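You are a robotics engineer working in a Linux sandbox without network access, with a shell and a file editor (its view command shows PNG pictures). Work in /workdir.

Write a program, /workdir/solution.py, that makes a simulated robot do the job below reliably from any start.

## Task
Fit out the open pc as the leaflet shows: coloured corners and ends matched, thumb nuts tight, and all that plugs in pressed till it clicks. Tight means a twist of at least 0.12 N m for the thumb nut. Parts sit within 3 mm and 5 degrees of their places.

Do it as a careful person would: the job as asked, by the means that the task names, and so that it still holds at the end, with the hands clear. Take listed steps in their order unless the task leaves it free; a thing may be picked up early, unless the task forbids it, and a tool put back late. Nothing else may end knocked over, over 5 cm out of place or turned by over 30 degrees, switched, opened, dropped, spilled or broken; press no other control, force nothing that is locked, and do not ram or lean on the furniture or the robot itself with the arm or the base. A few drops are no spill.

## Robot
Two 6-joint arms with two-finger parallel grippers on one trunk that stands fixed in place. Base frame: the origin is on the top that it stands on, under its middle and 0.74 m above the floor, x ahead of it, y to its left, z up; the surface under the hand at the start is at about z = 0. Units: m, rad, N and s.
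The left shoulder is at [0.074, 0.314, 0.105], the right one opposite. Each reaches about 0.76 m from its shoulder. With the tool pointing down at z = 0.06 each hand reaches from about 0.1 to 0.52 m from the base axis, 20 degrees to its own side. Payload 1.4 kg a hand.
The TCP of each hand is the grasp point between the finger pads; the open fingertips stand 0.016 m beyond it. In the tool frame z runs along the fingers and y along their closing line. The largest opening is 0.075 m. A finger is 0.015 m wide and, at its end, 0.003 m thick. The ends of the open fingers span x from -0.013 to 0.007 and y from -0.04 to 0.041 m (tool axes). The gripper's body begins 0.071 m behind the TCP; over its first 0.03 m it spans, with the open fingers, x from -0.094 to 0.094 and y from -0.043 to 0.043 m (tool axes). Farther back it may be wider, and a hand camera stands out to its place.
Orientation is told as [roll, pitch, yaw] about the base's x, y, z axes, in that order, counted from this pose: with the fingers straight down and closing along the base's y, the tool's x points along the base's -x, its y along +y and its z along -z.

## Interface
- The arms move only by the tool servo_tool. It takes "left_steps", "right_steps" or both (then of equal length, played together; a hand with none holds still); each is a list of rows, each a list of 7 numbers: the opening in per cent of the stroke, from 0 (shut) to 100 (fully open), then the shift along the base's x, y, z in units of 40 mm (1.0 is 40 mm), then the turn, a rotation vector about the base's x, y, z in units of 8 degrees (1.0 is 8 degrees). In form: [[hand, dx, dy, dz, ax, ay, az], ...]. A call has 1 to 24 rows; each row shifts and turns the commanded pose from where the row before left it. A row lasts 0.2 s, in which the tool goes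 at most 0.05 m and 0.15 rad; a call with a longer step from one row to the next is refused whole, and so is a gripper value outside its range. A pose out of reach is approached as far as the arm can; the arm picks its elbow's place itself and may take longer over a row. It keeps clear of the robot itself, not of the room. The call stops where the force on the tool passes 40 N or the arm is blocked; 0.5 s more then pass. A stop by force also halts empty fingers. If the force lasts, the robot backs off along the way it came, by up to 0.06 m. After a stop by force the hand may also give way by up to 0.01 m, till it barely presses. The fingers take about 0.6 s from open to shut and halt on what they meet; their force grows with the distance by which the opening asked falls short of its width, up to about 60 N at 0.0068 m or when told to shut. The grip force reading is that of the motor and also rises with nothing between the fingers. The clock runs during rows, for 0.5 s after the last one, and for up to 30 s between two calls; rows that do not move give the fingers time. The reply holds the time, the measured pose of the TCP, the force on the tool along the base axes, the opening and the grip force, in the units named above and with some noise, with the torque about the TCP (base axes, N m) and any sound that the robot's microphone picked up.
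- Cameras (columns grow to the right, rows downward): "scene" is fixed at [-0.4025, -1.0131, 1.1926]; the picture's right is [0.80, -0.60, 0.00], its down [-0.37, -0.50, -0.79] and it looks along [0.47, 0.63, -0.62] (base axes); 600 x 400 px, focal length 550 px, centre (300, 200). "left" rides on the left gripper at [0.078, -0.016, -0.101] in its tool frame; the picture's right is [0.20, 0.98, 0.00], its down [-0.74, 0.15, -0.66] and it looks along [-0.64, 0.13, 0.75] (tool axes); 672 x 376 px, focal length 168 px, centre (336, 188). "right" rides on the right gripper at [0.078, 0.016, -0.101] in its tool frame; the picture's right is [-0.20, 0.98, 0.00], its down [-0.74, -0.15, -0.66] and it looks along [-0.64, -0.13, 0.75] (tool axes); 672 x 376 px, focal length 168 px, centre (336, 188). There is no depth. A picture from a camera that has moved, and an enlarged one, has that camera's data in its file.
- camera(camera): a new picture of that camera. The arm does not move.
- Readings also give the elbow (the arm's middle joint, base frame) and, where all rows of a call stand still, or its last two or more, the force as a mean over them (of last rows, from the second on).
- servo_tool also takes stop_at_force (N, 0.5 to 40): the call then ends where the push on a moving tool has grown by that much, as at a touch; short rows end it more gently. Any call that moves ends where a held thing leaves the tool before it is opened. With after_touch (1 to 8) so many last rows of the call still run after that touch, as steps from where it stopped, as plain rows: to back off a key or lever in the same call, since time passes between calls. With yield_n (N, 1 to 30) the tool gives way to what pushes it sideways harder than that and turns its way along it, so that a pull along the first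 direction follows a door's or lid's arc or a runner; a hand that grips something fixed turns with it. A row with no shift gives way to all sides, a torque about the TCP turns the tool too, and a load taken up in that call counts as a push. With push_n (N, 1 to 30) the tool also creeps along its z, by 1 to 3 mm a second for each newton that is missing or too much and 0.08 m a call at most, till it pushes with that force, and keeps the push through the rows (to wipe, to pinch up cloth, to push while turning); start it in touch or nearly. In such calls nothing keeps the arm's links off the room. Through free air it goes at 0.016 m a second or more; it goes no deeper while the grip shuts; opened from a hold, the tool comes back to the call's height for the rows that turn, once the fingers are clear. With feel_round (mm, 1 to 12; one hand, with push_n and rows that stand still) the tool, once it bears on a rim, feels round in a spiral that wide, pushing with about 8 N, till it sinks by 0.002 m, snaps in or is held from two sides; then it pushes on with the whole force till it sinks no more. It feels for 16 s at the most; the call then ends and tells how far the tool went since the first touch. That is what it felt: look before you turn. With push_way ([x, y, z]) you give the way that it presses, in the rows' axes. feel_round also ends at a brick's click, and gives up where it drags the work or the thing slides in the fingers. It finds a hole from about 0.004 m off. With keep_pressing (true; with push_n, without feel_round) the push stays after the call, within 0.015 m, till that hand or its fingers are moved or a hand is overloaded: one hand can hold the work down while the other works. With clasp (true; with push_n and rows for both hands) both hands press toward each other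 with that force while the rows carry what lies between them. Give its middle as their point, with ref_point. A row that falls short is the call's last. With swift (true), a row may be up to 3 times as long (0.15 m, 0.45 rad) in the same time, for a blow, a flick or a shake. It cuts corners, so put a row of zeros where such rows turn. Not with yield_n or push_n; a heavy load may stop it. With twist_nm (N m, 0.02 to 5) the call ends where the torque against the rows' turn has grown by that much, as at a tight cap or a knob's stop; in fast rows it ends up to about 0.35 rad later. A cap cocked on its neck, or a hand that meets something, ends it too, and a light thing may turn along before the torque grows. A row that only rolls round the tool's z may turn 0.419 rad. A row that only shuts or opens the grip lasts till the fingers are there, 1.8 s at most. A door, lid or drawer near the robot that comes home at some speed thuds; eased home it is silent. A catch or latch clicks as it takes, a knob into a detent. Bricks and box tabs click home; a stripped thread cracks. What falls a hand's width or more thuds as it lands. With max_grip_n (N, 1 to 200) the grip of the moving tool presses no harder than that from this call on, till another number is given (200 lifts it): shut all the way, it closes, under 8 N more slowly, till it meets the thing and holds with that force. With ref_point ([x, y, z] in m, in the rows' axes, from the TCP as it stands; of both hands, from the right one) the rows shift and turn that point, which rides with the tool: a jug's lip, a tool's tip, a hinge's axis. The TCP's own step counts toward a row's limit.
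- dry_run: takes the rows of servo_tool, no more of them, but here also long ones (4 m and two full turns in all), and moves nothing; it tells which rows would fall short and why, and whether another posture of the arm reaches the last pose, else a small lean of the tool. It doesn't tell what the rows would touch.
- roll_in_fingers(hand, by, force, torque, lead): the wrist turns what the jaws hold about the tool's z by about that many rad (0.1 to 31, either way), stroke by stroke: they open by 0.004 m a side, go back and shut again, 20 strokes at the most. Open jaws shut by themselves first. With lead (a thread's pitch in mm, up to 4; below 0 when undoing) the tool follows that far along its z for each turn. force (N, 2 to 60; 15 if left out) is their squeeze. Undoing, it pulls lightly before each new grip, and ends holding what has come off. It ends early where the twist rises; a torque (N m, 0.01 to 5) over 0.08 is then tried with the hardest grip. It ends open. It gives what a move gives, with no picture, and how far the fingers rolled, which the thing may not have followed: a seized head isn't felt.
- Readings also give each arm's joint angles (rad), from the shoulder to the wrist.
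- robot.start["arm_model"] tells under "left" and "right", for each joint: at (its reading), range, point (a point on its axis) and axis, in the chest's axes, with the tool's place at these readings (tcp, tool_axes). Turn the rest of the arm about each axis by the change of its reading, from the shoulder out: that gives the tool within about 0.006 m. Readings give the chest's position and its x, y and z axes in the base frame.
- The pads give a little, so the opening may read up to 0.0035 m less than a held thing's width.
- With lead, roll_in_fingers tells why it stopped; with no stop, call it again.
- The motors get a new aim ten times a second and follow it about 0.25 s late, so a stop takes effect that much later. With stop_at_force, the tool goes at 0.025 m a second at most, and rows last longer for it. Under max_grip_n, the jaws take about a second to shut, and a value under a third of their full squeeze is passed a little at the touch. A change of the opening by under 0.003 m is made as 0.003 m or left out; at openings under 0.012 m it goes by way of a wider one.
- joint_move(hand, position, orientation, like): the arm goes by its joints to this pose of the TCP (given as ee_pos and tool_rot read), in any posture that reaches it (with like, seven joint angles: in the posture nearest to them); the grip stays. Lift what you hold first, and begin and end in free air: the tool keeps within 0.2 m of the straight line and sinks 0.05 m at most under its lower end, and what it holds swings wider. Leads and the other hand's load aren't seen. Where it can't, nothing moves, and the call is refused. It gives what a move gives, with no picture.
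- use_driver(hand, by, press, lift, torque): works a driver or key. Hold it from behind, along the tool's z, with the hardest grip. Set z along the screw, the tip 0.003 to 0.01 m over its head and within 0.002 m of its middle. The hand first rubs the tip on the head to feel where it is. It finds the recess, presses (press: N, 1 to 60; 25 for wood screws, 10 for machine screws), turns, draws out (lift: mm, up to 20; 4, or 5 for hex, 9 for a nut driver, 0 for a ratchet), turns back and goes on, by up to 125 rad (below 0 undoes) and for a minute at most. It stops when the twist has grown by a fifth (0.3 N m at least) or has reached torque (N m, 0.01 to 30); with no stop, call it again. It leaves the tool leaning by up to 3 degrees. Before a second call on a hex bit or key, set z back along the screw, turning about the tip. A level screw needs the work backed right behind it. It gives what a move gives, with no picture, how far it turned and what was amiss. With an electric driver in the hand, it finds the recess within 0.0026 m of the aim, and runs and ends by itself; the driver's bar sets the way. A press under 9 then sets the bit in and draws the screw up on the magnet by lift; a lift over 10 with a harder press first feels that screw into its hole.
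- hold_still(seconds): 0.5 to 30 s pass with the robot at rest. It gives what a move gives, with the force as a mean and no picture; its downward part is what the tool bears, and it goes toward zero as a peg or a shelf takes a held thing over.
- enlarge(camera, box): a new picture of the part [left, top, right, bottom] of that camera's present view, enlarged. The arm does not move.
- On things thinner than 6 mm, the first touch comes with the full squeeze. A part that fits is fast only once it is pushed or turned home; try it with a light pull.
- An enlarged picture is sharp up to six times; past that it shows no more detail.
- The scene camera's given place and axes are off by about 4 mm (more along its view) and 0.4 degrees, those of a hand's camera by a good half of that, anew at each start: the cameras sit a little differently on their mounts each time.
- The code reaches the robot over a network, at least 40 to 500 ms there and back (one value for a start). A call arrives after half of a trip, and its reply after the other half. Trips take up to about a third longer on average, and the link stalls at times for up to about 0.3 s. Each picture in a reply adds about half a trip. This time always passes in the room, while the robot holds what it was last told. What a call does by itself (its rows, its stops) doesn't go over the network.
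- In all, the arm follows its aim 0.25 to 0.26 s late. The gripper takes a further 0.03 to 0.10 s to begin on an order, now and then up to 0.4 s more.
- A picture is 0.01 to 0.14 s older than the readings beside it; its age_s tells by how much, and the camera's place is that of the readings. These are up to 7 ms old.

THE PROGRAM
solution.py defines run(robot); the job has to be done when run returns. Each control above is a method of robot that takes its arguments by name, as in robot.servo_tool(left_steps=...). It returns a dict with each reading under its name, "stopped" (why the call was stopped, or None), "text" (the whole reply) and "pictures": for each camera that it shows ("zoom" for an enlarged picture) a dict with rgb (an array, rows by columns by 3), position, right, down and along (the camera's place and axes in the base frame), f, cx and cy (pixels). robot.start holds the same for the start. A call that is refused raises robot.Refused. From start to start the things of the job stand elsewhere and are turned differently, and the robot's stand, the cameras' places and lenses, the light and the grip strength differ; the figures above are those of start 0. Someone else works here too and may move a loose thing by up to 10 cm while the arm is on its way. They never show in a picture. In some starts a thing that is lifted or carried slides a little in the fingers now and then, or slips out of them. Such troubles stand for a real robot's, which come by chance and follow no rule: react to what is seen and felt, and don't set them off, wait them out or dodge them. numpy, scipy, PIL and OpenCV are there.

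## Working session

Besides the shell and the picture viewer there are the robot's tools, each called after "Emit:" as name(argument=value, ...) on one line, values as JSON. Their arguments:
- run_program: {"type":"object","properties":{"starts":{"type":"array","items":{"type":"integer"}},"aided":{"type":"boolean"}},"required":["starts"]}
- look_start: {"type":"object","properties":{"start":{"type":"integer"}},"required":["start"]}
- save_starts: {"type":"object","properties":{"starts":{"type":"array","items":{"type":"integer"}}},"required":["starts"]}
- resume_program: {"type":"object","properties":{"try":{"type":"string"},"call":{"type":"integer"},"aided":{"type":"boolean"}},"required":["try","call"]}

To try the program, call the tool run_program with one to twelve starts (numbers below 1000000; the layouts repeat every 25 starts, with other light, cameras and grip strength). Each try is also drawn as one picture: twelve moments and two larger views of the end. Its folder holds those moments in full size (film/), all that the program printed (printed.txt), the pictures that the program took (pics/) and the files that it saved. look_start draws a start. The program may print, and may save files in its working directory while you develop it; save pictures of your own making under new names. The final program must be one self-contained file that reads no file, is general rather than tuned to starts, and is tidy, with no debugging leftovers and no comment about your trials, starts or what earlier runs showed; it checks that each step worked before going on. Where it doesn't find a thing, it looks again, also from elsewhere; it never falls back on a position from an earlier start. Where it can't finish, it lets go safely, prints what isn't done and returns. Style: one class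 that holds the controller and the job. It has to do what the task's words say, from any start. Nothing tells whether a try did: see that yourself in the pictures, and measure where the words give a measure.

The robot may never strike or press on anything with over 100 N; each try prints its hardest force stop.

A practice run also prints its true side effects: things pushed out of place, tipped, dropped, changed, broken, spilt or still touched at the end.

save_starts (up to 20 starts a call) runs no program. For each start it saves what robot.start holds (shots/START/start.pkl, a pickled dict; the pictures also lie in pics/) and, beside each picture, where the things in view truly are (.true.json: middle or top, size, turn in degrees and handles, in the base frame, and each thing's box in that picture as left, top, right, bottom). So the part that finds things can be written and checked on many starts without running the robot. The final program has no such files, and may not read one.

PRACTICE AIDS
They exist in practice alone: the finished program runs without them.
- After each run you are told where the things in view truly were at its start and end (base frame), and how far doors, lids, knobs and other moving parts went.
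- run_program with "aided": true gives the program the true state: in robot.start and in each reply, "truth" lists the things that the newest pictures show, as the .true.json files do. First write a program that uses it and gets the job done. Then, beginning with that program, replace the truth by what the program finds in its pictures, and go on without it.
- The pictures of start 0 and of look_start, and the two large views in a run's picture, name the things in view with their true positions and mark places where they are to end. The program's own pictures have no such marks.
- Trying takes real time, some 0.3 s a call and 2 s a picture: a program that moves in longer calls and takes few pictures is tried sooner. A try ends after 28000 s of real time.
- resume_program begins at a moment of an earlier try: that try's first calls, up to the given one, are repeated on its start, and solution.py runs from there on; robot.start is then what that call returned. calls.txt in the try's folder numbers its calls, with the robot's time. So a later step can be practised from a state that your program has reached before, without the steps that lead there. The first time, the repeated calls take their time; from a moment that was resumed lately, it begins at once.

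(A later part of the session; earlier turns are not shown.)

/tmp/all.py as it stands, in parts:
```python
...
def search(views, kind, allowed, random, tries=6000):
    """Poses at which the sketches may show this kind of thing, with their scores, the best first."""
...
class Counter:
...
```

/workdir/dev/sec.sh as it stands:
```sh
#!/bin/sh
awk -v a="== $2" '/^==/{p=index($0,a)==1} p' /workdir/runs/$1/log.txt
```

```bash
cd /workdir && sh dev/sec.sh 047_start79 10.0 | cut -c1-150 | grep -v "register\|anchored\|load power\|  press " | head -60; cat > /tmp/tc.py <<'E'
import re,glob,sys,collections,numpy as np
D=collections.defaultdict(list)
for f in sorted(glob.glob('runs/04[67]_start*/log.txt')):
    name=None
    for l in open(f):
        if l.startswith('=='): name=l.split(None,2)[2].strip(); seq=[]; D[name].append((f[9:16],l.split()[1],seq)); last=None; continue
        if name is None: continue
        if '] touch' in l: last='t'; 
        if ' seen [' in l and last=='t':
            v=[float(x) for x in re.search(r'seen \[(.*?)\]',l)[1].split()]; seq.append([v[3],v[4],l.split()[-1] if l.split()[-1] in('in','rim') else 'off','']); last=None
        if ('pressed' in l or 'felt' in l) and seq: seq[-1][3]+=('c' if 'click' in l or 'snap' in l else 's' if 'pressed' in l else 'f')
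for name,L in D.items():
    first=np.array([s[0][:2] for _,_,s in L if s]); print(name,len(L),'touches',collections.Counter(len(s) for _,_,s in L).most_common(),'first rms',np.sqrt((first**2).mean(0)).round(1))
    pairs=np.array([a[:2]+b[:2] for _,_,s in L if len(s)>1 for a,b in [s[:2]]])
    if len(pairs)>3: print('    1st vs 2nd: rms2',np.sqrt((pairs[:,2:]**2).mean()).round(2),'rms diff',np.sqrt(((pairs[:,2:]-pairs[:,:2])**2).mean()).round(2),'rms half',np.sqrt(((pairs[:,2:]-.6*pairs[:,:2])**2).mean()).round(2),len(pairs))
for name in ('memory module','network card','graphics card'):
    k=0 if name[0]=='m' else 1
    print(name,' '.join('%.1f%s'%(s[0][k],s[0][3]) for _,_,s in sorted([x for x in D[name] if x[2]],key=lambda x:x[2][0][k])))
E
python3 /tmp/tc.py
```

```text
== 10.0 power supply
[1591] plan power supply holds [1, 12] ends [0.5 1.1] cost 5.0 right insert
[1598] inspect power supply found 0.75 merit 0.50 [-0.  -0.2 -0.4  0.   6.3 -3.6] at [ 584.8 -160.6   -3.6] rivals 
[1598] plan power supply holds [1, 13] ends [0.5 1.1] cost 4.9 right insert
[1601] inspect power supply found 0.75 merit 0.50 [ 0.  -0.1 -0.1 -0.1  0.2 -3. ] at [ 584.9 -160.9   -3. ] rivals 
[1612] plan power supply holds [1] ends [0.5 1.1] cost 2.3 right insert
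[1648] touch [-0.4  0.3 -0.1  0.  -1.1 10.5] F [-2.2 -1.8  2.9] 
[1650]   seen [-0.4 -0.5  0.8  1.3 -3.5 13.4] height 14.0 F [-2.2 -1.8  2.9] 
[1675] touch [-0.3  0.3 -0.1 -0.4 -0.6 12.2] F [-2.7 -3.1  3.2] 
[1677]   seen [-0.4  0.1  0.2  0.4 -2.1 13.7] height 14.0 F [-2.7 -3.1  3.2] rim
[1679] felt F [ 0.6 -2.3  6.7] {'stopped': None, 'time_s': 3714.7, "right joints allow a turn about the tool's z of": [1.222, -2.967], 'the right tool
[1682]   seen [-1.6  0.1 -1.5  0.3 -1.2 13. ] height 13.7 F [ 0.7 -0.7 -1.3] rim
[1685] PC MOVED [0.  0.  0.7 9.6 1.  0. ]
[1707] touch [-0.3  0.1 -0.  -0.5 -2.3 12. ] F [-1.4 -1.4  2.7] 
[1708] PC MOVED [ 0.   0.  -0.3 -2.9 -2.1  0. ]
[1709]   seen [-0.2  1.1  0.6 -6.3 -5.1 12.8] height 13.7 F [-1.4 -1.4  2.7] 
[1712] PC MOVED [ 0.   0.  -0.1 -5.   1.1  0. ]
[1736] touch [-0.1  0.4 -0.  -2.9  1.7 11.6] F [-0.7  1.   5.1] 
[1738]   seen [-0.1  0.8  0.5 -2.3 -0.3 12.8] height 13.5 F [-0.7  1.   5.1] rim
[1740] STOPPED stopped in row 2 (right hand): it sank and bears again, or is held from two sides; the commanded pose is now the measured one
[1741] felt F [0.3 1.1 0.8] {'stopped': 'stopped in row 2 (right hand): it sank and bears again, or is held from two sides; the commanded pose is now 
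[1743]   seen [ 0.2  9.   0.2 -3.3  0.9  7. ] height 13.7 F [0.3 1.1 0.8] rim
Trying again: the power supply does not go home.
[1753] plan power supply holds [1] ends [0.5 2.6] cost 3.9 right insert
[1758] shown power supply refused found 0.57 choice 0 1.00 0.37 0.35 0.25 0.29 0.17 0.28
[1758] plan power supply holds [1] ends [0.6 2.7] cost 3.9 right insert
[1793] touch [-0.1  0.3  0.  -1.7 -0.5 11.8] F [-2.3 -2.2  3.7] 
[1795]   seen [-0.1  0.5  0.  -2.4 -0.3 13. ] height 13.5 F [-2.3 -2.2  3.7] rim
[1797] STOPPED stopped in row 2 (right hand): it sank and bears again, or is held from two sides; the commanded pose is now the measured one
[1798] felt F [-0.7  0.9  0.4] {'stopped': 'stopped in row 2 (right hand): it sank and bears again, or is held from two sides; the commanded pose is n
[1800]   seen [ 0.6  6.4  0.2 -3.1 -0.   9. ] height 13.9 F [-0.7  0.9  0.4] rim
[1803] PC MOVED [ 0.   0.  -0.9  6.  -3.1  0. ]
Trying again: the power supply does not go home.
[1810] plan power supply holds [1] ends [0.8 5.7] cost 6.2 right set_down
[1828] plan power supply holds [24, 24] ends [0.8 5.3] cost 1.3 left insert
[1833] inspect power supply found 0.69 merit 0.47 [ 0.1 -0.   0.  -0.9  4.   0.5] at [175.3  50.5  -0.6] rivals 
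[1842] plan power supply holds [1] ends [0.6 5.5] cost 0.9 left insert
[1849] PC MOVED [ 0.   0.   0.4 -4.9  3.4  0. ]
[1871] touch [ 0.2  0.2  0.1 -0.1 -0.  -0.7] F [ 1.8 -0.5  2.9] 
[1873]   seen [ 0.1 -0.1  0.1 -0.  -0.2  0.2] height 0.3 F [ 1.8 -0.5  2.9] in
[1875] pressed 16 F [-2.7  3.3 13.9] silent
[1881] seated power supply views 2 found 0.67 [ 0.2 -0.6  0.1  0.3  0.1 -0.3]
audit pct 50 90 99 [ 3.  16.8 41.   0.5  2.9  7.6]
RESULT 0.0:68 1.0:48 2.0:131 2.1:109 2.2:CAP 2.3:97 3.0:46 4.0:88 5.0:50 6.0:46 6.1:50 7.0:94 8.0:77/1 9.0:78 9.1:52 10.0:290/2 calls 1887 time 4130 c
processor 24 touches [(1, 20), (2, 3), (3, 1)] first rms [1.5 0.8]
    1st vs 2nd: rms2 0.71 rms diff 2.64 rms half 1.56 4
large heat sink 24 touches [(1, 24)] first rms [0.8 0.5]
thumb nut 96 touches [(1, 68), (2, 13), (3, 7), (5, 4), (4, 2), (11, 1), (9, 1)] first rms [1.3 1.1]
    1st vs 2nd: rms2 1.81 rms diff 2.55 rms half 2.04 28
red cooler fan 24 touches [(1, 23), (3, 1)] first rms [0.5 0.5]
small heat sink 24 touches [(1, 24)] first rms [0.3 0.4]
case fan 24 touches [(1, 23), (3, 1)] first rms [0.5 0.5]
memory module 48 touches [(1, 38), (2, 6), (4, 1), (3, 1), (7, 1), (5, 1)] first rms [0.7 0.4]
    1st vs 2nd: rms2 0.62 rms diff 0.64 rms half 0.49 10
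network card 24 touches [(1, 20), (2, 3), (3, 1)] first rms [1.3 0.7]
    1st vs 2nd: rms2 1.15 rms diff 2.2 rms half 1.74 4
graphics card 24 touches [(1, 23), (2, 1)] first rms [0.9 1.1]
disk drive 48 touches [(1, 38), (0, 6), (2, 4)] first rms [0.8 0.9]
    1st vs 2nd: rms2 0.58 rms diff 2.01 rms half 1.43 4
power supply 24 touches [(1, 21), (2, 2), (6, 1)] first rms [0.8 0.9]
memory module -1.0f -0.9fs -0.7fc -0.7c -0.7fc -0.6fc -0.5c -0.5fc -0.3c -0.3fc -0.2c -0.2f -0.2c -0.1fc -0.1fc 0.0fs 0.1fc 0.1fc 0.1fc 0.1fc 0.1fc 0.2fc 0.2fc 0.2fc 0.3fc 0.3fc 0.3fc 0.3fc 0.3c 0.4fc 0.4fc 0.4fc 0.5fc 0.5fc 0.5fs 0.5fs 0.6fc 0.6fc 0.7c 0.7fc 0.7fc 0.8c 0.8c 0.9fc 1.4fs 1.5fs 1.6f 1.8f
network card -1.6f -1.1c -1.0c -1.0c -0.7f -0.5c -0.5c -0.4c -0.4c -0.3c -0.3c -0.3c -0.2c -0.2f -0.2c -0.1c 0.2c 0.2c 0.4c 0.5c 0.5c 0.6c 1.1s 1.5c
graphics card -2.1c -1.6c -1.3c -1.2c -1.1c -0.7c -0.6c -0.6c -0.5c -0.4c -0.4c -0.3c -0.2c -0.2c -0.2c -0.2c 0.1c 0.1c 0.1c 0.4c 0.6c 1.0c 1.2c 3.6
```

```bash
cd /workdir && cat > /tmp/tc2.py <<'E'
import re,glob,sys,collections,numpy as np
np.set_printoptions(precision=1,suppress=True,linewidth=200)
D=collections.defaultdict(list)
for f in sorted(glob.glob('runs/04[567]_start*/log.txt')):
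    name=None
    for l in open(f):
        if l.startswith('=='): name=l.split(None,2)[2].strip(); seq=[]; D[name].append((f[9:16],l.split()[1],seq)); last=None; arm='';continue
        if name is None: continue
        if '] plan' in l and 'insert' in l: arm=l.split()[-2][0]+l.split()[-3]
        if 'Trying' in l and seq: seq=[]; D[name].append((f[9:16],'again',seq))
        if '] touch' in l: last=[float(x) for x in re.search(r'touch \[(.*?)\]',l)[1].split()]
        if ' seen [' in l and last:
            v=[float(x) for x in re.search(r'seen \[(.*?)\]',l)[1].split()]; seq.append((np.array(last[3:5]),np.array(v[3:5]),l.split()[-1] if l.split()[-1] in('in','rim') else 'off',arm)); last=None
for name,L in D.items():
    T=np.array([s[0][0] for _,_,s in L if s]); S=np.array([s[0][1] for _,_,s in L if s])
    P=np.array([np.r_[s[0][0],s[1][0],s[0][1],s[1][1]] for _,_,s in L if len(s)>1]).reshape(-1,8)
    r=lambda x:np.sqrt((x**2).mean()).round(2)
    print(name,'ctrl',r(T),'percep',r(S-T),'| pairs',len(P),*(['t1',r(P[:,:2]),'t2',r(P[:,2:4]),'slope',((P[:,:2]*P[:,2:4]).sum()/(P[:,:2]**2).sum()).round(2),'p1',r(P[:,4:6]-P[:,:2]),'p2',r(P[:,6:]-P[:,2:4]),'pslope',(((P[:,4:6]-P[:,:2])*(P[:,6:]-P[:,2:4])).sum()/((P[:,4:6]-P[:,:2])**2).sum()).round(2)] if len(P)>2 else []))
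for st,sec,s in D['thumb nut']:
    if len(s)>2: print(st,sec,s[0][3],' | '.join('%s>%s %s'%(t,v,k[0]) for t,v,k,_ in s))
S=[(np.hypot(*v),k) for _,_,s in D['thumb nut'] for t,v,k,_ in s]
for lo in np.arange(0,3,.5): print(lo,collections.Counter(k for r,k in S if lo<=r<lo+.5))
C=[(float(s[0][3][1:]),s[0][3][0],s[0][2]=='in') for _,_,s in D['thumb nut'] if s]
for w in 'lr': print(w,np.mean([c[2] for c in C if c[1]==w]).round(2),sum(c[1]==w for c in C))
E
python3 /tmp/tc2.py | cut -c1-200
```

```text
memory module ctrl 0.47 percep 0.52 | pairs 16 t1 0.57 t2 0.92 slope 0.11 p1 0.65 p2 1.04 pslope 0.33
network card ctrl 0.78 percep 0.43 | pairs 5 t1 1.07 t2 0.79 slope -0.29 p1 0.4 p2 0.56 pslope -0.14
disk drive ctrl 0.46 percep 0.67 | pairs 4 t1 0.82 t2 0.44 slope -0.07 p1 0.96 p2 0.53 pslope -0.45
processor ctrl 0.45 percep 1.09 | pairs 4 t1 0.8 t2 0.59 slope -0.03 p1 2.67 p2 0.56 pslope 0.11
large heat sink ctrl 0.36 percep 0.49 | pairs 0
thumb nut ctrl 0.81 percep 0.99 | pairs 33 t1 1.21 t2 0.95 slope 0.47 p1 0.89 p2 1.26 pslope 0.4
red cooler fan ctrl 0.41 percep 0.46 | pairs 1
small heat sink ctrl 0.41 percep 0.35 | pairs 0
case fan ctrl 0.51 percep 0.42 | pairs 1
graphics card ctrl 0.61 percep 0.76 | pairs 1
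power supply ctrl 0.57 percep 0.68 | pairs 3 t1 1.1 t2 0.38 slope 0.05 p1 1.41 p2 0.88 pslope 0.49
start64 2.0 l1.4 [ 2.2 -0.4]>[ 3.3 -0.2] o | [ 3.  -0.3]>[3.3 0. ] o | [0.4 0.5]>[ 0.2 -0. ] i
start64 2.3 l1.5 [1.8 1.5]>[3.  1.6] o | [2.5 0.9]>[2.2 2.5] o | [3.9 1.7]>[5. 2.] o | [-0.5  0.2]>[ 0.1 -0.1] i
start65 2.0 r1.3 [2.  0.6]>[2.9 0.1] o | [0.1 0.5]>[0.2 0.4] r | [-0.3 -1.1]>[-0.6 -0.5] i
start67 2.0 r2.2 [-0.1  0.7]>[ 0.2 -3.1] o | [ 0.1 -0.7]>[ 4.2 -6.1] o | [-1.1  1.4]>[-1.7  1. ] i
start70 2.1 l2.1 [ 2.  -0.6]>[ 2.  -0.7] r | [0.3 0.2]>[-0. -0.] r | [ 0.8 -1.8]>[ 1.2 -1.5] r | [-0.9  0.4]>[-0.9  0.4] i
start72 2.2 r1.9 [-1.7 -1.1]>[-1.9 -0.5] r | [-2.7 -0.4]>[-3.3 -0.2] o | [-0.1  0.9]>[-0.1  1.7] i
start76 2.1 r1.2 [1.8 0.9]>[0.1 0.4] r | [0.6 0.9]>[0.  0.8] r | [1.6 2.2]>[-0.5  1. ] i
start77 2.1 l1.3 [ 0.6 -0.4]>[ 1.8 -0.2] r | [2.4 0.2]>[-1.8 -1.4] r | [2.3 0.6]>[2.  2.5] o | [-0.4 -0.8]>[-0.3 -0.5] o
start79 2.2 r2.3 [ 1.5 -0.9]>[ 1.3 -1.9] r | [ 1.3 -0.5]>[ 2.1 -1.1] r | [ 2.4 -0.1]>[ 2.5 -0.2] o | [1.8 1.1]>[2.9 1.8] o
start79 again r5.3 [ 1.  -1.1]>[ 1.  -1.8] r | [ 1.7 -0.6]>[-2.1 -2. ] o | [ 1.6 -1.5]>[ 2.6 -1.3] o | [2.2 0.7]>[2.6 1.4] o
start80 2.1 r1.8 [1.5 1.7]>[1.9 2.8] o | [1.7 1.6]>[2.3 2.7] o | [0.6 3. ]>[1.1 3.4] o | [3.3 2.7]>[4.7 1.4] o
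start81 2.0 l0.6 [-2.1  0.5]>[-1.7  1.2] r | [-0.4  0.2]>[-1.  -0.1] r | [-2.1  0.7]>[-1.7  1.7] r | [-0.9 -1.3]>[-1.5 -2.3] o
start81 again l4.1 [-1.6  0.6]>[-2.3  0. ] o | [-0.4  0.5]>[-2.   0.6] o | [0.2 1.7]>[-1.6  2. ] o
start81 again l3.4 [-0.5 -0.1]>[ 1.5 -0.1] r | [0.5 1.2]>[0.1 1. ] r | [-2.2  1.1]>[-2.4  1.1] o | [0.8 0.1]>[-0.7 -0.5] i
start84 2.2 l1.5 [ 1.4 -0.6]>[ 2.3 -1.6] o | [1.8 0. ]>[3.4 0. ] o | [0.1 1.7]>[-0.8  0.6] i
0.0 Counter({'in': 34, 'rim': 3})
0.5 Counter({'in': 43, 'rim': 2, 'off': 1})
1.0 Counter({'in': 18, 'rim': 5})
1.5 Counter({'rim': 9, 'in': 5})
2.0 Counter({'rim': 12, 'off': 4})
2.5 Counter({'off': 10})
l 0.73 88
r 0.46 24
```

```bash
cd /workdir && sh dev/sec.sh 047_start82 4.0 | cut -c1-170 | grep -v "register" | head -16; grep -B4 "has shifted" runs/04[67]_start*/log.txt | grep -v register | cut -c6-150; grep -h "Trying again" runs/04[67]_start*/log.txt | cut -c1-90 | sort | uniq -c | sort -rn
```

```text
== 4.0 small heat sink
[884] plan small heat sink holds [0, 1] ends [0.6 2.8] cost 6.8 right set_down
[891] inspect small heat sink found 0.51 merit 0.27 [ 0.  -0.2  2.2 -5.5  0.9 -1. ] at [ 640.9 -308.5   -1. ] rivals 0.34 1.02
[891] plan small heat sink holds [0, 2] ends [0.6 2.8] cost 6.5 right set_down
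[895] inspect small heat sink found 0.59 merit 0.34 [ 0.1 -0.  -0.  -1.3 -0.4 -1.2] at [ 642.3 -308.7   -1.2] rivals 0.32
[909] load small heat sink views 1 found 0.58 width 29.2 [-0.   0.5  0.4 -0.9  0.1 -3.4]
[909] plan small heat sink holds [1] ends [0.6 2.8] cost 5.9 right set_down
[910] STOPPED stopped in row 9 (right hand): the force on the tool passed its limit at 40 N (the readings are from after the stop); the commanded pose is now the measured
[911] STOPPED stopped (right hand): the force on the tool passed its limit at 40 N (the readings are from after the stop); the commanded pose is now the measured one
[911] anchored [ 0.2  0.7 -0.1  3.4 -0.7 -3.5] F [11.4 -0.1 -0.9]
Trying again: the right arm was held up (stopped in row 9 (right hand): the force on the tool passed its limit at 40 N (the readings are from after the stop); the command
[913] anchored [ 0.   0.   0.   0.  -0.4 -0. ] F [0.3 0.2 0.5]
[916] anchored [ 0.3  0.7 -0.1  4.3 -1.4  2.6] F [-1.4 -0.5 -1.5]
[916] plan small heat sink holds [1] ends [0.7 2.8] cost 6.1 right set_down
[920] load small heat sink views 1 found 0.46 width 29.2 [-0.2 -1.2  0.1  0.2  0.  -0.6]
[930] plan small heat sink holds [10, 12] ends [0.6 2.9] cost 1.4 left insert
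046_start66/log.txt-[256] PC MOVED [ 0.   0.  -0.3  6.1 -1.4  0. ]
046_start66/log.txt-[257] load thumb nut views 2 found 0.10 width 15.4 [-0.   0.   0.1  0.1 -0.1  0.1]
046_start66/log.txt-[257]   seen [-0.2 -0.2 -0.1 -7.5 -4.5  6.1] height 6.1 F [0.7 2.4 3.7] 
046_start66/log.txt:Trying again: the thumb nut has shifted in the fingers.

046_start66/log.txt-[304] PC MOVED [ 0.   0.   0.3 -6.1 -0.9  0. ]
046_start66/log.txt-[305] load thumb nut views 2 found 0.12 width 15.4 [-0.1  0.4  0.1  0.1  0.1 -0.2]
046_start66/log.txt-[305]   seen [ 0.8 -0.4 -0.2  2.8  5.2  0.9] height 1.0 F [2.6 2.6 3.7] 
046_start66/log.txt:Trying again: the thumb nut has shifted in the fingers.

047_start75/log.txt-[278] load thumb nut views 2 found 0.13 width 15.4 [ 0.1  0.2 -0.   0.2 -0.1 -0.7]
047_start75/log.txt-[278]   seen [-0.9 -0.   0.3  2.2 -4.7 -1.1] height -1.1 F [ 0.2 -1.1  3.3] 
047_start75/log.txt:Trying again: the thumb nut has shifted in the fingers.

047_start81/log.txt-[800] load thumb nut views 2 found 0.20 width 15.3 [-0.   0.1 -0.  -0.1 -0.2  0.1]
047_start81/log.txt-[800]   seen [ 0.   0.6  0.4 -1.7  1.4  0.1] height 0.1 F [ 0.8 -1.1  4. ] 
047_start81/log.txt:Trying again: the thumb nut has shifted in the fingers.

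047_start81/log.txt-[898] load thumb nut views 2 found 0.20 width 15.3 [ 0.   0.1  0.   0.  -0.1 -0. ]
047_start81/log.txt-[898]   seen [ 0.2  0.2 -0.  -1.6  2.  -0.4] height -0.3 F [ 1.7 -0.7  3.7] 
047_start81/log.txt:Trying again: the thumb nut has shifted in the fingers.
      6 Trying again: the thumb nut does not go home.
      5 Trying again: the thumb nut has shifted in the fingers.
      5 Trying again: the memory module does not go home.
      3 Trying again: the right arm was held up (right hand out of reach, approached as far as the
      2 Trying again: there is no clear way for the left arm.
      2 Trying again: the thumb nut is not where it was.
      2 Trying again: the seat of the processor could not be made out.
      2 Trying again: the power supply does not go home.
      2 Trying again: the network card was missed by the fingers.
      2 Trying again: the graphics card slipped out of the fingers.
      1 Trying again: the thumb nut was missed by the fingers.
      1 Trying again: the thumb nut does not sit well.
      1 Trying again: the right arm was held up (stopped in row 9 (right hand): the force on the t
      1 Trying again: the right arm is at the end of its reach.
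      1 Trying again: the red cooler fan is not where it was.
      1 Trying again: the red cooler fan does not go home.
      1 Trying again: the power supply is not where it was.
      1 Trying again: the network card does not go home.
      1 Trying again: the left hand could not make out the memory module.
      1 Trying again: the large heat sink is not where it was.
      1 Trying again: the graphics card lies where no grip was found for it.
      1 Trying again: the graphics card is not where it was.
      1 Trying again: the disk drive is not where it was.
```

```bash
cd /workdir; ls; wc -l src/*.py; cat src/m_hand.py | cut -c1-200
```

```text
__pycache__
dev
exp
final.sh
mk.sh
pics
runs
shots
solution.py
src
src_c10
src_c11
src_c12
src_c13
src_c14
src_c6
src_c7
src_c8
src_c9
start0
survey.py
survey2.py
   103 src/a_head.py
    96 src/b_solids.py
   233 src/c_models.py
   240 src/d_vision.py
   360 src/d_vision2.py
   237 src/e_arm.py
    55 src/f_map.py
    54 src/f_plan.py
   319 src/g_robot.py
   147 src/h_calib.py
   151 src/i_find.py
   231 src/j_plan.py
    96 src/k_work.py
   208 src/l_look.py
   323 src/m_hand.py
   117 src/n_job.py
  2970 total

    # ------------------------------------------------------------ handling the parts

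    def grasp(self, arm, part, grip):
        """Shuts the fingers and checks that the part is between them."""
        opening = arm.opening
        for _ in range(3):
            self.grip(arm, 0)
            if arm.width < grip.width:
                break
        trace('closed width %.1f for %.1f' % (arm.width / MM, grip.width / MM), level=1 if abs(arm.width - grip.width + MM) > MM else 2)  #dbg
        widest = max(grip.width, grip.opening - 2 * SLACK) + (4.5 * MM if grip.width > 0.02 else 2.5 * MM)
        if self.other(arm).load:
            widest = grip.width + 1.5 * MM
        if not max(grip.width - 5.5 * MM, 0.6 * MM if grip.width > THIN else -MM) < arm.width < widest:
            self.grip(arm, opening)
            self.miss(part, "was missed by the fingers")
        arm.load = Record(part=part, pose=inverse(grip.pose), width=grip.width, sure=False, refused=False, found=0)

    def miss(self, part, why):
        """Gives up a try at a part; after two of them it is looked for anew."""
        part.misses += 1
        if part.misses > 1 and not any(arm.load for arm in self.arms):
            self.lose(part, why, doubted=True)
        raise Trouble(f"the {part.kind.name} {why}")

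    def release(self, arm):
        load, arm.load = arm.load, None
        load.part.pose = self.tool(arm) @ load.pose
        self.grip(arm, max(load.width, arm.width) + 2 * SLACK)

    def way_in(self, arm, part, tool):
        """The shift back from a grip on a part along which the open hand comes to it most freely."""
        upward = unit(UP - tool[:3, Y] * tool[Z, Y])
        ways = unit(np.array([upward, upward - tool[:3, Z], -tool[:3, Z]]))
        shifts = ways[:, None] * np.linspace(0.25, 1, 7)[:, None] * HOVER
        tools = shifted(tool, shifts.reshape(-1, 3))
        joints = self.solve(arm, tools)
        room = np.minimum(self.room(arm, joints, arm.opening),
                          room_to_hand(apply(inverse(tools) @ part.pose, part.kind.skin), arm.opening).min(1))
        reached = np.minimum.accumulate(self.reach(arm, joints).reshape(3, -1) > 0.015, 1)
        worth = np.minimum(np.minimum.accumulate(room.reshape(3, -1), 1), 3.5 * MM) + 0.1 * shifts[..., Z]
        return shifts.reshape(-1, 3)[np.where(reached, worth, -1).argmax()]

    def take(self, arm, part, grip):
        """Picks a part up, unless a close look shows it to lie otherwise."""
        self.chart()
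        self.park(self.other(arm))
        self.grip(arm, grip.opening)
        self.chart(part)
        back = self.way_in(arm, part, part.pose @ grip.approach)
        self.chart()
        self.go_near(arm, shifted(part.pose @ grip.approach, back))
        lay = self.inspect(arm, part)
        if lay is None:
            return
        self.chart(part)
        tool = lay @ grip.approach
        self.steer(arm, shifted(tool, 0.75 * back), 1.5 * MM)
        tips = apply(part.pose @ grip.approach, fingertips(arm.opening))
        low = apply(part.pose, part.kind.skin)[:, Z].max() < tips[:, Z].min() + 0.014
        beyond = 4 * MM * (low and room_over(self.levels, tips, 9).min() < 4 * MM)
        if self.creep(arm, shifted(tool, -beyond * unit(back)), 8 * MM) > 3.5 * MM + beyond:
            self.miss(part, "could not be got at")
        if beyond:
            self.relax(arm)
        self.grasp(arm, part, grip)
        self.withdraw(arm, HOVER * UP, 3)
        if arm.width > grip.width + 1.5 * MM:
            arm.load.pose = inverse(grip.approach)
        self.check_load(arm)
        if grip.width <= THIN:
            view = self.look_over(arm, part.shape, lay, 0.02)
            if fit([view], part.shape, lay, doubt(1, 2), self.scene()).found > arm.load.found:
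                self.creep(arm, tool, 8 * MM)
                self.release(arm)
                self.miss(part, "did not come up")
        part.misses = 0

    def shove(self, arm, part, tool, shift):
        """Sets the shut fingertips down in this pose and slides a part along with them, unless it lies otherwise."""
        self.chart()
        self.park(self.other(arm))
        self.grip(arm, 0)
        before = part.pose
        self.go_near(arm, shifted(tool, 0.5 * HOVER * UP))
        lay = self.inspect(arm, part)
        if lay is None:
            return
        tool = shifted(tool, apply(lay, part.shape.middle) - apply(before, part.shape.middle))
        if self.creep(arm, shifted(tool, -7 * MM * UP), 5 * MM) > 11 * MM:
            self.miss(part, "could not be got at")
        start = self.tool(arm)
        joints = self.solve(arm, shifted(start, np.linspace(0, 1, 9)[:, None] * shift))
        leads = FRICTION / STIFFNESS * np.tanh(np.gradient(joints, axis=0) / 0.003)
        leads += deflection(arm.side, joints, 2 * unit(shift) - 4 * UP)
        try:
            self.glide(arm, joints + leads, 0.15)
        finally:
            trace('shoved', (self.tool(arm) - start)[:3, 3] / MM, 'of', shift / MM, 'F', arm.force)  #dbg
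            part.pose = shifted(part.pose, (self.tool(arm) - start)[:3, 3] * [1, 1, 0])
        self.relax(arm)
        self.withdraw(arm, 1.5 * HOVER * UP, 3)
        self.inspect(arm, part)

    def set_down(self, arm, frame):
        """Stands the held part on the table."""
        self.chart()
        self.park(self.other(arm))
        self.go_near(arm, shifted(frame @ inverse(arm.load.pose), 0.5 * HOVER * UP))
        self.check_load(arm)
        if self.creep(arm, shifted(frame @ inverse(arm.load.pose), -4 * MM * UP), 5 * MM) > 11 * MM:
            raise Trouble(f"something lies where the {arm.load.part.kind.name} was to be set down")
        self.relax(arm)
        self.release(arm)
        self.withdraw(arm, HOVER * UP)

    def put_down(self, arm):
        """Lays the held part on the table, on a side of its own if the grip allows."""
        load, part = arm.load, arm.load.part
        self.chart()
        part.kind = tumbled(part.kind)
        hanging = spin(Y, np.array([-30, 0, 30]) * DEG) @ DOWNWARD @ load.pose[:3, :3]
        turns = spin(Z, np.arange(8)[:, None] * 45 * DEG) @ np.r_[part.kind.rests, hanging]
        points = apply(pose(turns.reshape(-1, 3, 3)), part.shape.skin)
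        feet = np.c_[points.mean(1)[:, :2], points[..., Z].min(1)]
        spots = self.free_spots(length(part.shape.high - part.shape.low) / 2, 5, least=-1)
        frames = pose(turns.reshape(-1, 3, 3), spots[:, None] - feet).reshape(-1, 4, 4)
        shaky = 10 * (np.arange(turns.shape[1]) >= len(part.kind.rests)) + 60 * np.ptp(points[:turns.shape[1], :, Z], axis=1)
        costs = self.rate_picks(arm, part.kind, frames, grip_of(load)).reshape(-1, len(shaky)) + shaky
        if np.isinf(costs.min()):
            raise Trouble(f"there is no place to put the {part.kind.name} down")
        self.set_down(arm, frames[costs.argmin()])

    def hand_over(self, giver, joints, grip):
        """Passes the held part to the other hand."""
        taker, part = self.other(giver), giver.load.part
        self.chart()
        self.park(taker)
        wider = as_grips([(grip.pose, grip.width + 0.01, 0)])
        room = min(room_between(grip_of(giver.load), wider).min(),
                   room_to_hand(apply(inverse(grip.pose), part.kind.skin), wider.opening[0]).min())
        self.grip(taker, wider.opening[0] if room > MM else grip.opening)
        self.go_near(giver, self.links(giver, joints).tool)
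        before = giver.load.pose
        self.fit_load(giver, self.load_views(giver), [])
        if not giver.load.sure:
            return self.show_load(giver)
        if length(apply(giver.load.pose @ grip.pose, PAD) - apply(before @ grip.pose, PAD)) > 6 * MM:
            return
        frame = self.feel_load(giver)
        offer = joined(part.shape, [(fingers_shape(round(giver.width, 4)), inverse(giver.load.pose))])
        points = np.r_[part.shape.skin, apply(inverse(giver.load.pose), [[0, 0, -0.02], [0, 0, TIP]])]
        self.go_near(taker, frame @ grip.pose @ BACK)
        for back in (0.6, 0):
            self.feel_load(giver)
            view = self.look_at(taker, apply(frame, points), 0.02)
            del view.own[1]
            spread = about(pose(position=-part.shape.middle), doubt(0.6, 3 if back else 1.5))
            seen = home_in([view], offer, frame, spread, [], self.random, 0.3)
            trace('offer found %.2f' % seen.found, steps(frame, seen.pose))  #dbg
            shot([view], offer, seen.pose, [], 'offer')  #dbg
            if seen.found > 0.2:
                frame = seen.pose
            elif not back:
                raise Trouble(f"the {taker.name} hand could not make out the {part.kind.name}")
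            if self.creep(taker, frame @ grip.pose @ pose(position=[0, 0, -back * HOVER]), 8 * MM) > 3 * MM:
                raise Trouble(f"the {taker.name} hand could not get at the {part.kind.name}")
        self.grasp(taker, part, grip)
        self.release(giver)
        self.withdraw(giver, -HOVER * self.tool(giver)[:3, Z])
        self.glide(giver, self.route(giver, self.parking(giver)) or [giver.joints])
        self.check_load(taker)

    def insert(self, arm, seat):
        """Brings the held part over its seat and fits it, unless a look shows that its grip won't do."""
        load, part, kind = arm.load, arm.load.part, arm.load.part.kind
        self.chart()
        if load.refused:
            return self.show_load(arm)
        self.park(self.other(arm))
        turn = self.rate_seats(arm, kind, self.seat_poses(kind, seat), grip_of(load)).argmin()
        place = pose(position=seat) @ kind.turns[turn]
        self.go_near(arm, holding(load, self.pc.pose @ place, kind.entry + 0.012))
        hands = self.post_witness(arm, part.shape, shifted(self.pc.pose @ place, kind.entry * UP))
        seen = self.sight_seat(hands, place)
        if not load.sure:
            return self.show_load(arm)
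        if not self.can_seat(arm, place):
            return
        self.steer(arm, holding(load, seen, kind.entry + 0.007), 1.5 * MM)
        clicks = self.clicks
        seen = self.push_home(hands, place)
        self.release(arm)
        part.pose = self.pc.pose @ place @ inverse(seen) @ part.pose
        self.withdraw(arm, 0.7 * HOVER * UP, 3)
        if kind.clicks and self.clicks <= clicks:
            self.lose(part, "came out again")
        height = 0 if kind.clicks else self.check_seated(hands, part, place)
        part.seat, part.pose = seat, shifted(self.pc.pose @ place, (height if kind.proud else 0) * UP)

    def can_seat(self, arm, place):
        """Tells whether the hand has the reach and the room to bring its load, as it now sits, into this place."""
        return self.rate_seats(arm, arm.load.part.kind, (self.pc.pose @ place)[None], grip_of(arm.load)).min() < np.inf

    def lodging(self, arm, seen):
        """How high the held part stands over a place, and whether it has entered that or is on its rim."""
        kind, local = arm.load.part.kind, inverse(seen) @ self.tool(arm) @ arm.load.pose
        height, aside = apply(local, kind.shape.foot)[:, Z].max(), length(local[:2, 3])
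        near = kind.proud - (6 if kind.clicks else 3) * MM < height < kind.entry + 2.5 * MM and aside < (2.5 if kind.round else 3.5) * MM
        entered = near and height < 0.65 * kind.entry + 0.2 * kind.proud
        trace('  seen', steps(seen, self.tool(arm) @ arm.load.pose), 'height %.1f' % (height / MM), 'F', arm.force, 'in' if entered else 'rim' if near else '')  #dbg
        return Record(height=height, entered=entered, on_rim=near and not entered)

    def push_home(self, hands, place):
        """Feels the held part into its place and presses it; gives the place as the hand's readings have it."""
        arm, clicks = hands[0], self.clicks
        load, kind = arm.load, arm.load.part.kind
        seen, vain = self.sight_seat(hands, place), 0
        for peck in PECKS:
            aim = shifted(seen, peck * spin(Z, self.random.uniform(0, 2 * math.pi))[:, X])
            self.steer(arm, holding(load, aim, kind.entry + 0.003), 0.5 * MM, [1, 1, 0.25])
            self.creep(arm, holding(load, aim, -3 * MM), 3 * MM)
            trace('touch', steps(seen, self.tool(arm) @ load.pose), 'F', arm.force, 'click' if self.clicks > clicks else '')  #dbg
            for may_feel in (kind.force > FEEL, False):
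                if self.clicks > clicks:
                    self.relax(arm)
                    return seen
                seen = self.sight_seat(hands, place)
                lodged = self.lodging(arm, seen)
                if not (may_feel and lodged.on_rim):
                    break
                self.feel_in(arm)
            if load.found < 0.2 and not kind.clicks:
                raise Trouble(f"the {kind.name} has shifted in the fingers")
            if lodged.entered or (lodged.on_rim and peck and kind.entry < 0.01):
                miss = (seen - self.tool(arm) @ load.pose)[:3, 3] * [1, 1, 0]
                self.press(arm, kind.force, 3 * miss / max(length(miss), 0.8 * MM), clicks)
                if self.clicks > clicks or not kind.clicks:
                    return seen
                vain += 1
            else:
                self.relax(arm)
                vain += lodged.height > kind.entry + 2.5 * MM
            self.withdraw(arm, (kind.entry + 4 * MM - min(lodged.height, kind.entry)) * UP, 2)
            seen = self.sight_seat(hands, place)
            if vain > 1 or not self.can_seat(arm, place):
                break
        load.refused = True
        raise Trouble(f"the {kind.name} does not go home")

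    # ------------------------------------------------------------ the thumb nuts

    def plan_strokes(self, nut):
        """The arm that can turn a nut farthest in one grip, and the tool's poses on that stroke in the nut's axes."""
        self.chart(nut)
        turns = pose(spin(Z, np.arange(0, -360, -10) * DEG), [0, 0, 0.0295])
        best = Record(worth=0)
        for arm, tilt in itertools.product(self.arms, range(0, 41, 8)):
            grips = turns @ pose(spin(Y, -tilt * DEG) @ DOWNWARD) @ pose(position=[0, 0, -TIP])
            costs = self.rate(arm, self.pc.pose @ pose(position=nut.seat) @ grips, np.full(36, 0.016), np.full(36, 0.033), 0.02)
            order = np.roll(np.arange(36), -costs.argmax())
            run = max(np.split(order, np.nonzero(np.isinf(costs[order]))[0]), key=len)[1:]
            run = run[max(len(run) - 18, 0) // 2:][:18]
            worth = (len(run) - 1) * (1 - tilt / 55) - costs[run].mean() if len(run) > 3 else 0
            if worth > best.worth:
                best = Record(worth=worth, arm=arm, grips=grips[run])
        if best.worth == 0:
            raise Trouble("no way was found to turn the thumb nut")
        trace('strokes', best.arm.name, 'tilt %.0f' % (math.acos(-best.grips[0][Z, Z]) / DEG), 'run', len(best.grips))  #dbg
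        return best.arm, best.grips

    def stroke(self, arm, tools, twist):
        """Grips a nut, turns it through these poses and goes back open; gives the angle and whether the twist stopped it."""
        start, joints = self.tool(arm), self.solve(arm, tools)
        if length((tools[0] - start)[:3, 3] * [1, 1, 0.7]) > 2.5 * MM:
            self.steer(arm, tools[0], 1.5 * MM, [1, 1, 0.6])
        leads = np.linspace(1, 1.5, len(joints))[:, None] * deflection(arm.side, joints, -2.5 * UP)
        leads[-1] = 0
        arm.opening = 0
        reply = self.send(arm, np.r_[[arm.aim], self.paced(arm, (joints + leads)[1:])], twist_nm=twist)
        tight, width, end = "torque" in str(reply["halt"]), arm.width, self.tool(arm)
        reached = length(gap(tools, end)[:, :3]).argmin()
        trace('stroke %.0f' % (length(gap(start, end)[:3]) / DEG), 'w %.1f tq' % (width / MM), arm.torque[2] * 1e3, 'F', arm.force, (start - tools[0])[:3, 3] / MM, (end - tools[reached])[:3, 3] / MM, 
        if not tight:
            self.unhindered(arm, reply)
        if abs(width - 0.0155) > 3 * MM:
            raise Trouble("the fingers missed the thumb nut")
        arm.opening = 0.033
        back = self.solve(arm, shifted(tools[reached::-1], np.minimum(np.arange(reached, -1, -1), 2)[:, None] * MM * UP))
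        self.unhindered(arm, self.send(arm, np.r_[[arm.aim], self.paced(arm, back + arm.trim)], 1))
        if reached > 2:
            self.learn(arm, tools[0])
        return length(gap(start, end)[:3]), tight

    def tighten(self, nut):
        """Screws a nut down on its stud; tells whether it is tight."""
        arm, grips = self.plan_strokes(nut)
        place = pose(position=nut.seat)
        left = max(gap(self.pc.pose @ place, nut.pose)[5], 0)
        self.chart()
        self.park(self.other(arm))
        self.grip(arm, 0.033)
        self.go_near(arm, shifted(self.pc.pose @ place @ grips[0], (left + 0.018) * UP))
        seen = self.as_read(self.seat_views([arm], nut, place)[0], place)
        tools = lambda: shifted(seen, max(left, 0) * UP) @ grips
        stops = 0
        try:
            if self.creep(arm, tools()[0], 8 * MM) > 4 * MM:
                raise Trouble("the fingers met something over the thumb nut")
            while stops < 2 and left > -3 * MM:
                angle, tight = self.stroke(arm, tools(), TIGHT if left > -MM else 0.8 * TIGHT)
                left -= PITCH * max(angle, 0.5) / (2 * math.pi)
                stops = stops + 1 if tight else 0
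        finally:
            self.grip(arm, 0.033)
        trace('tightened: left %.1f stops %d' % (left / MM, stops))  #dbg
        self.withdraw(arm, 0.7 * HOVER * UP)
        nut.pose = shifted(self.pc.pose @ place, max(left, 0) * UP)
        hands = self.post_witness(arm, nut.shape, nut.pose)
        height = self.check_seated(hands, nut, place)
        nut.pose = shifted(self.pc.pose @ place, max(height, 0) * UP)
        return height < 1.8 * MM and stops == 2
```

```bash
cd /workdir; cat src/f_plan.py | cut -c1-200; grep -n "def kind" -A40 src/c_models.py | cut -c1-200
```

```text
# ---------------------------------------------------------------- planning

HOVER = 0.04
BACK = pose(position=[0, 0, -HOVER])
PECKS = np.array([0, 0, 1.2, 1.5]) * MM    # how far beside its seat a part is aimed, touch after touch
FEEL = 8    # N, with which a part is felt into its seat
PITCH = 0.8 * MM
TIGHT = 0.17    # N m
CLEAR = 0.27    # the share of its edges that are found where a thing shows clearly
THIN = 2.5 * MM    # a grip up to this width can't be told from an empty one by the opening
REGRIP = 4    # what a change of grip costs a plan
SETBACKS = 12    # borne in one step before it is given up
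PATIENCE = 7200    # s, after which the job is given up


def cheapest(costs):
    """The indices of the finite costs, the lowest first."""
    return np.argsort(costs)[:np.isfinite(costs).sum()]


def grip_of(load):
    return as_grips([(inverse(load.pose), load.width, 0)])


def slack_of(frame, slide=1):
    """The covariance of a step of a part that was gripped to have this pose in the tool's axes, and may have slid."""
    across = math.sqrt(slide)
    return about(pose(position=-PAD) @ frame, doubt([across, 3 * slide, across], [2 * slide, 0.8 * across, 2 * slide]))


def holding(load, frame, height):
    """The tool's pose at which a held part is this high over a pose."""
    return shifted(frame, height * UP) @ inverse(load.pose)


def varied(grips, costs, count):
    """The indices of cheap grips of which no two are much alike."""
    return thin_out(grips.pose[:len(costs)], costs, [PAD, [0, 0, -0.06], [-0.05, 0, -0.03]], count, 0.016)


def passing_costs(first, second):
    """What it costs to pass a part from each of the first grips to each of the second."""
    room = room_between(first, second)
    return np.where(room > 2 * MM, REGRIP + 6 * MM / np.maximum(room, MM), np.inf)


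@functools.lru_cache(2)
def meeting_poses(side):
    """Tool poses, spread at random, that an arm reaches with ease in the air between the two arms."""
    random = np.random.default_rng(1)
    tools = pose(Rotation.from_quat(random.normal(size=(40000, 4))).as_matrix(),
                 random.uniform([0.17, -0.12, 0.1], [0.42, 0.12, 0.32], (40000, 3)))
    return tools[leeway(unchain(side, tools)) > 0.15][:4000]
146:def kind(name, shape, marks, seats=(), sites=(), entry=0, symmetry=1, doubles=(), heights=(0, 8), rests=(0,),
147-         stands=False, base=None, force=6, clicks=False, proud=0):
148-    """A kind of thing.
149-
150-    marks are the paints by which it is spotted, doubles the quarter turns after which it looks much
151-    the same, heights those of what it may rest on and rests its leans about y there. It enters its
152-    seats in the PC, or on another part as its base, over entry mm, in any of symmetry turns, and is
153-    pressed with up to force N; a nut then stands proud mm over its seat. One that stands can be set down."""
154-    turns = pose(spin(Z, np.arange(symmetry) * 2 * math.pi / symmetry))
155-    usual = spin(Y, np.array(rests) * DEG)
156-    return Record(name=name, shape=shape, marks=marks, seats=np.array(seats) * MM, entry=entry * MM, turns=turns,
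157-                  skin=skin(shape.solids, 5 * MM), grips=grips_of(shape, sites, turns), doubles=doubles, heights=heights,
158-                  rests=usual, usual=usual, leans=int(any(rests)), stands=stands, base=base,
159-                  force=force, clicks=clicks, proud=proud * MM, slant=(12 if proud else 4) * DEG, round=symmetry > 4)
160-
161-
162-def tumbled(kind):
163-    """The same kind of thing after a fall: it may lie on any side, and in the PC as well."""
164-    sides = np.r_[kind.rests, spin(Y, np.array([0, 90, -90, 180]) * DEG), spin(X, np.array([90, -90]) * DEG)]
165-    return kind if kind.leans > 1 else Record(**{**vars(kind), "rests": sides, "leans": 2, "heights": (0, 0, 8, 12, 20, 30)})
166-
167-
168-@functools.lru_cache(1)
169-def part_kinds():
170-    """The parts in the leaflet's order."""
171-    return [
172-        kind("processor", processor_shape(), ["yellow"], [(*SOCKET, 19)],
173-             [site(0, 0, 0.8, axis, 37.6, depth) for axis in (X, Y) for depth in (2.5, 4.5)]
174-             + [site(x, y, 2.4, Z, 4.7, 4, 2) for x, y in ((11, 0), (-11, 0), (0, 11), (0, -11))],
175-             entry=3, doubles=(1, 2, 3), heights=(20,), stands=True),
176-        kind("large heat sink", large_sink_shape(), ["metal"], [(*SOCKET, 24)],
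177-             [site(0, 0, 18, axis, 56, 7) for axis in (X, Y)] + [site(0, 0, 1.3, axis, 34, 0.5, 6) for axis in (X, Y)]
178-             + [site(x, y, 4.2, Z, 3, 5, 4) for x, y in ((38, 0), (0, 38))]
179-             + [site(0, 16, 20, X, 56, 7, 1), site(16, 0, 20, Y, 56, 7, 1)],
180-             entry=14, symmetry=2, doubles=(1,), heights=(0,), stands=True),
181-        kind("thumb nut", nut_shape(), ["yellow"], [(*stud, 29.8) for stud in STUDS],
182-             [site(0, 0, 32, Y, 16.6, 4.5), site(0, 0, 8, Y, 10.8, 3.5), site(0, 0, 14, Y, 10.8, 3.5)],
183-             entry=10.5, symmetry=8, doubles=(2,), heights=(0, 0, 8), rests=(83.6,), force=2, proud=4.2),
184-        kind("red cooler fan", cooler_fan_shape(), ["red"], [(*SOCKET, 51.6)],
185-             [site(0, 0, 8, Y, 56, 4), site(-19, 0, 8, Y, 56, 4, 1), site(19, 0, 8, Y, 56, 4, 1), site(21, 21, 7.5, Z, 15, 6, 2)],
186-             entry=7, symmetry=4, stands=True, base="large heat sink", force=FIRM, clicks=True),
```

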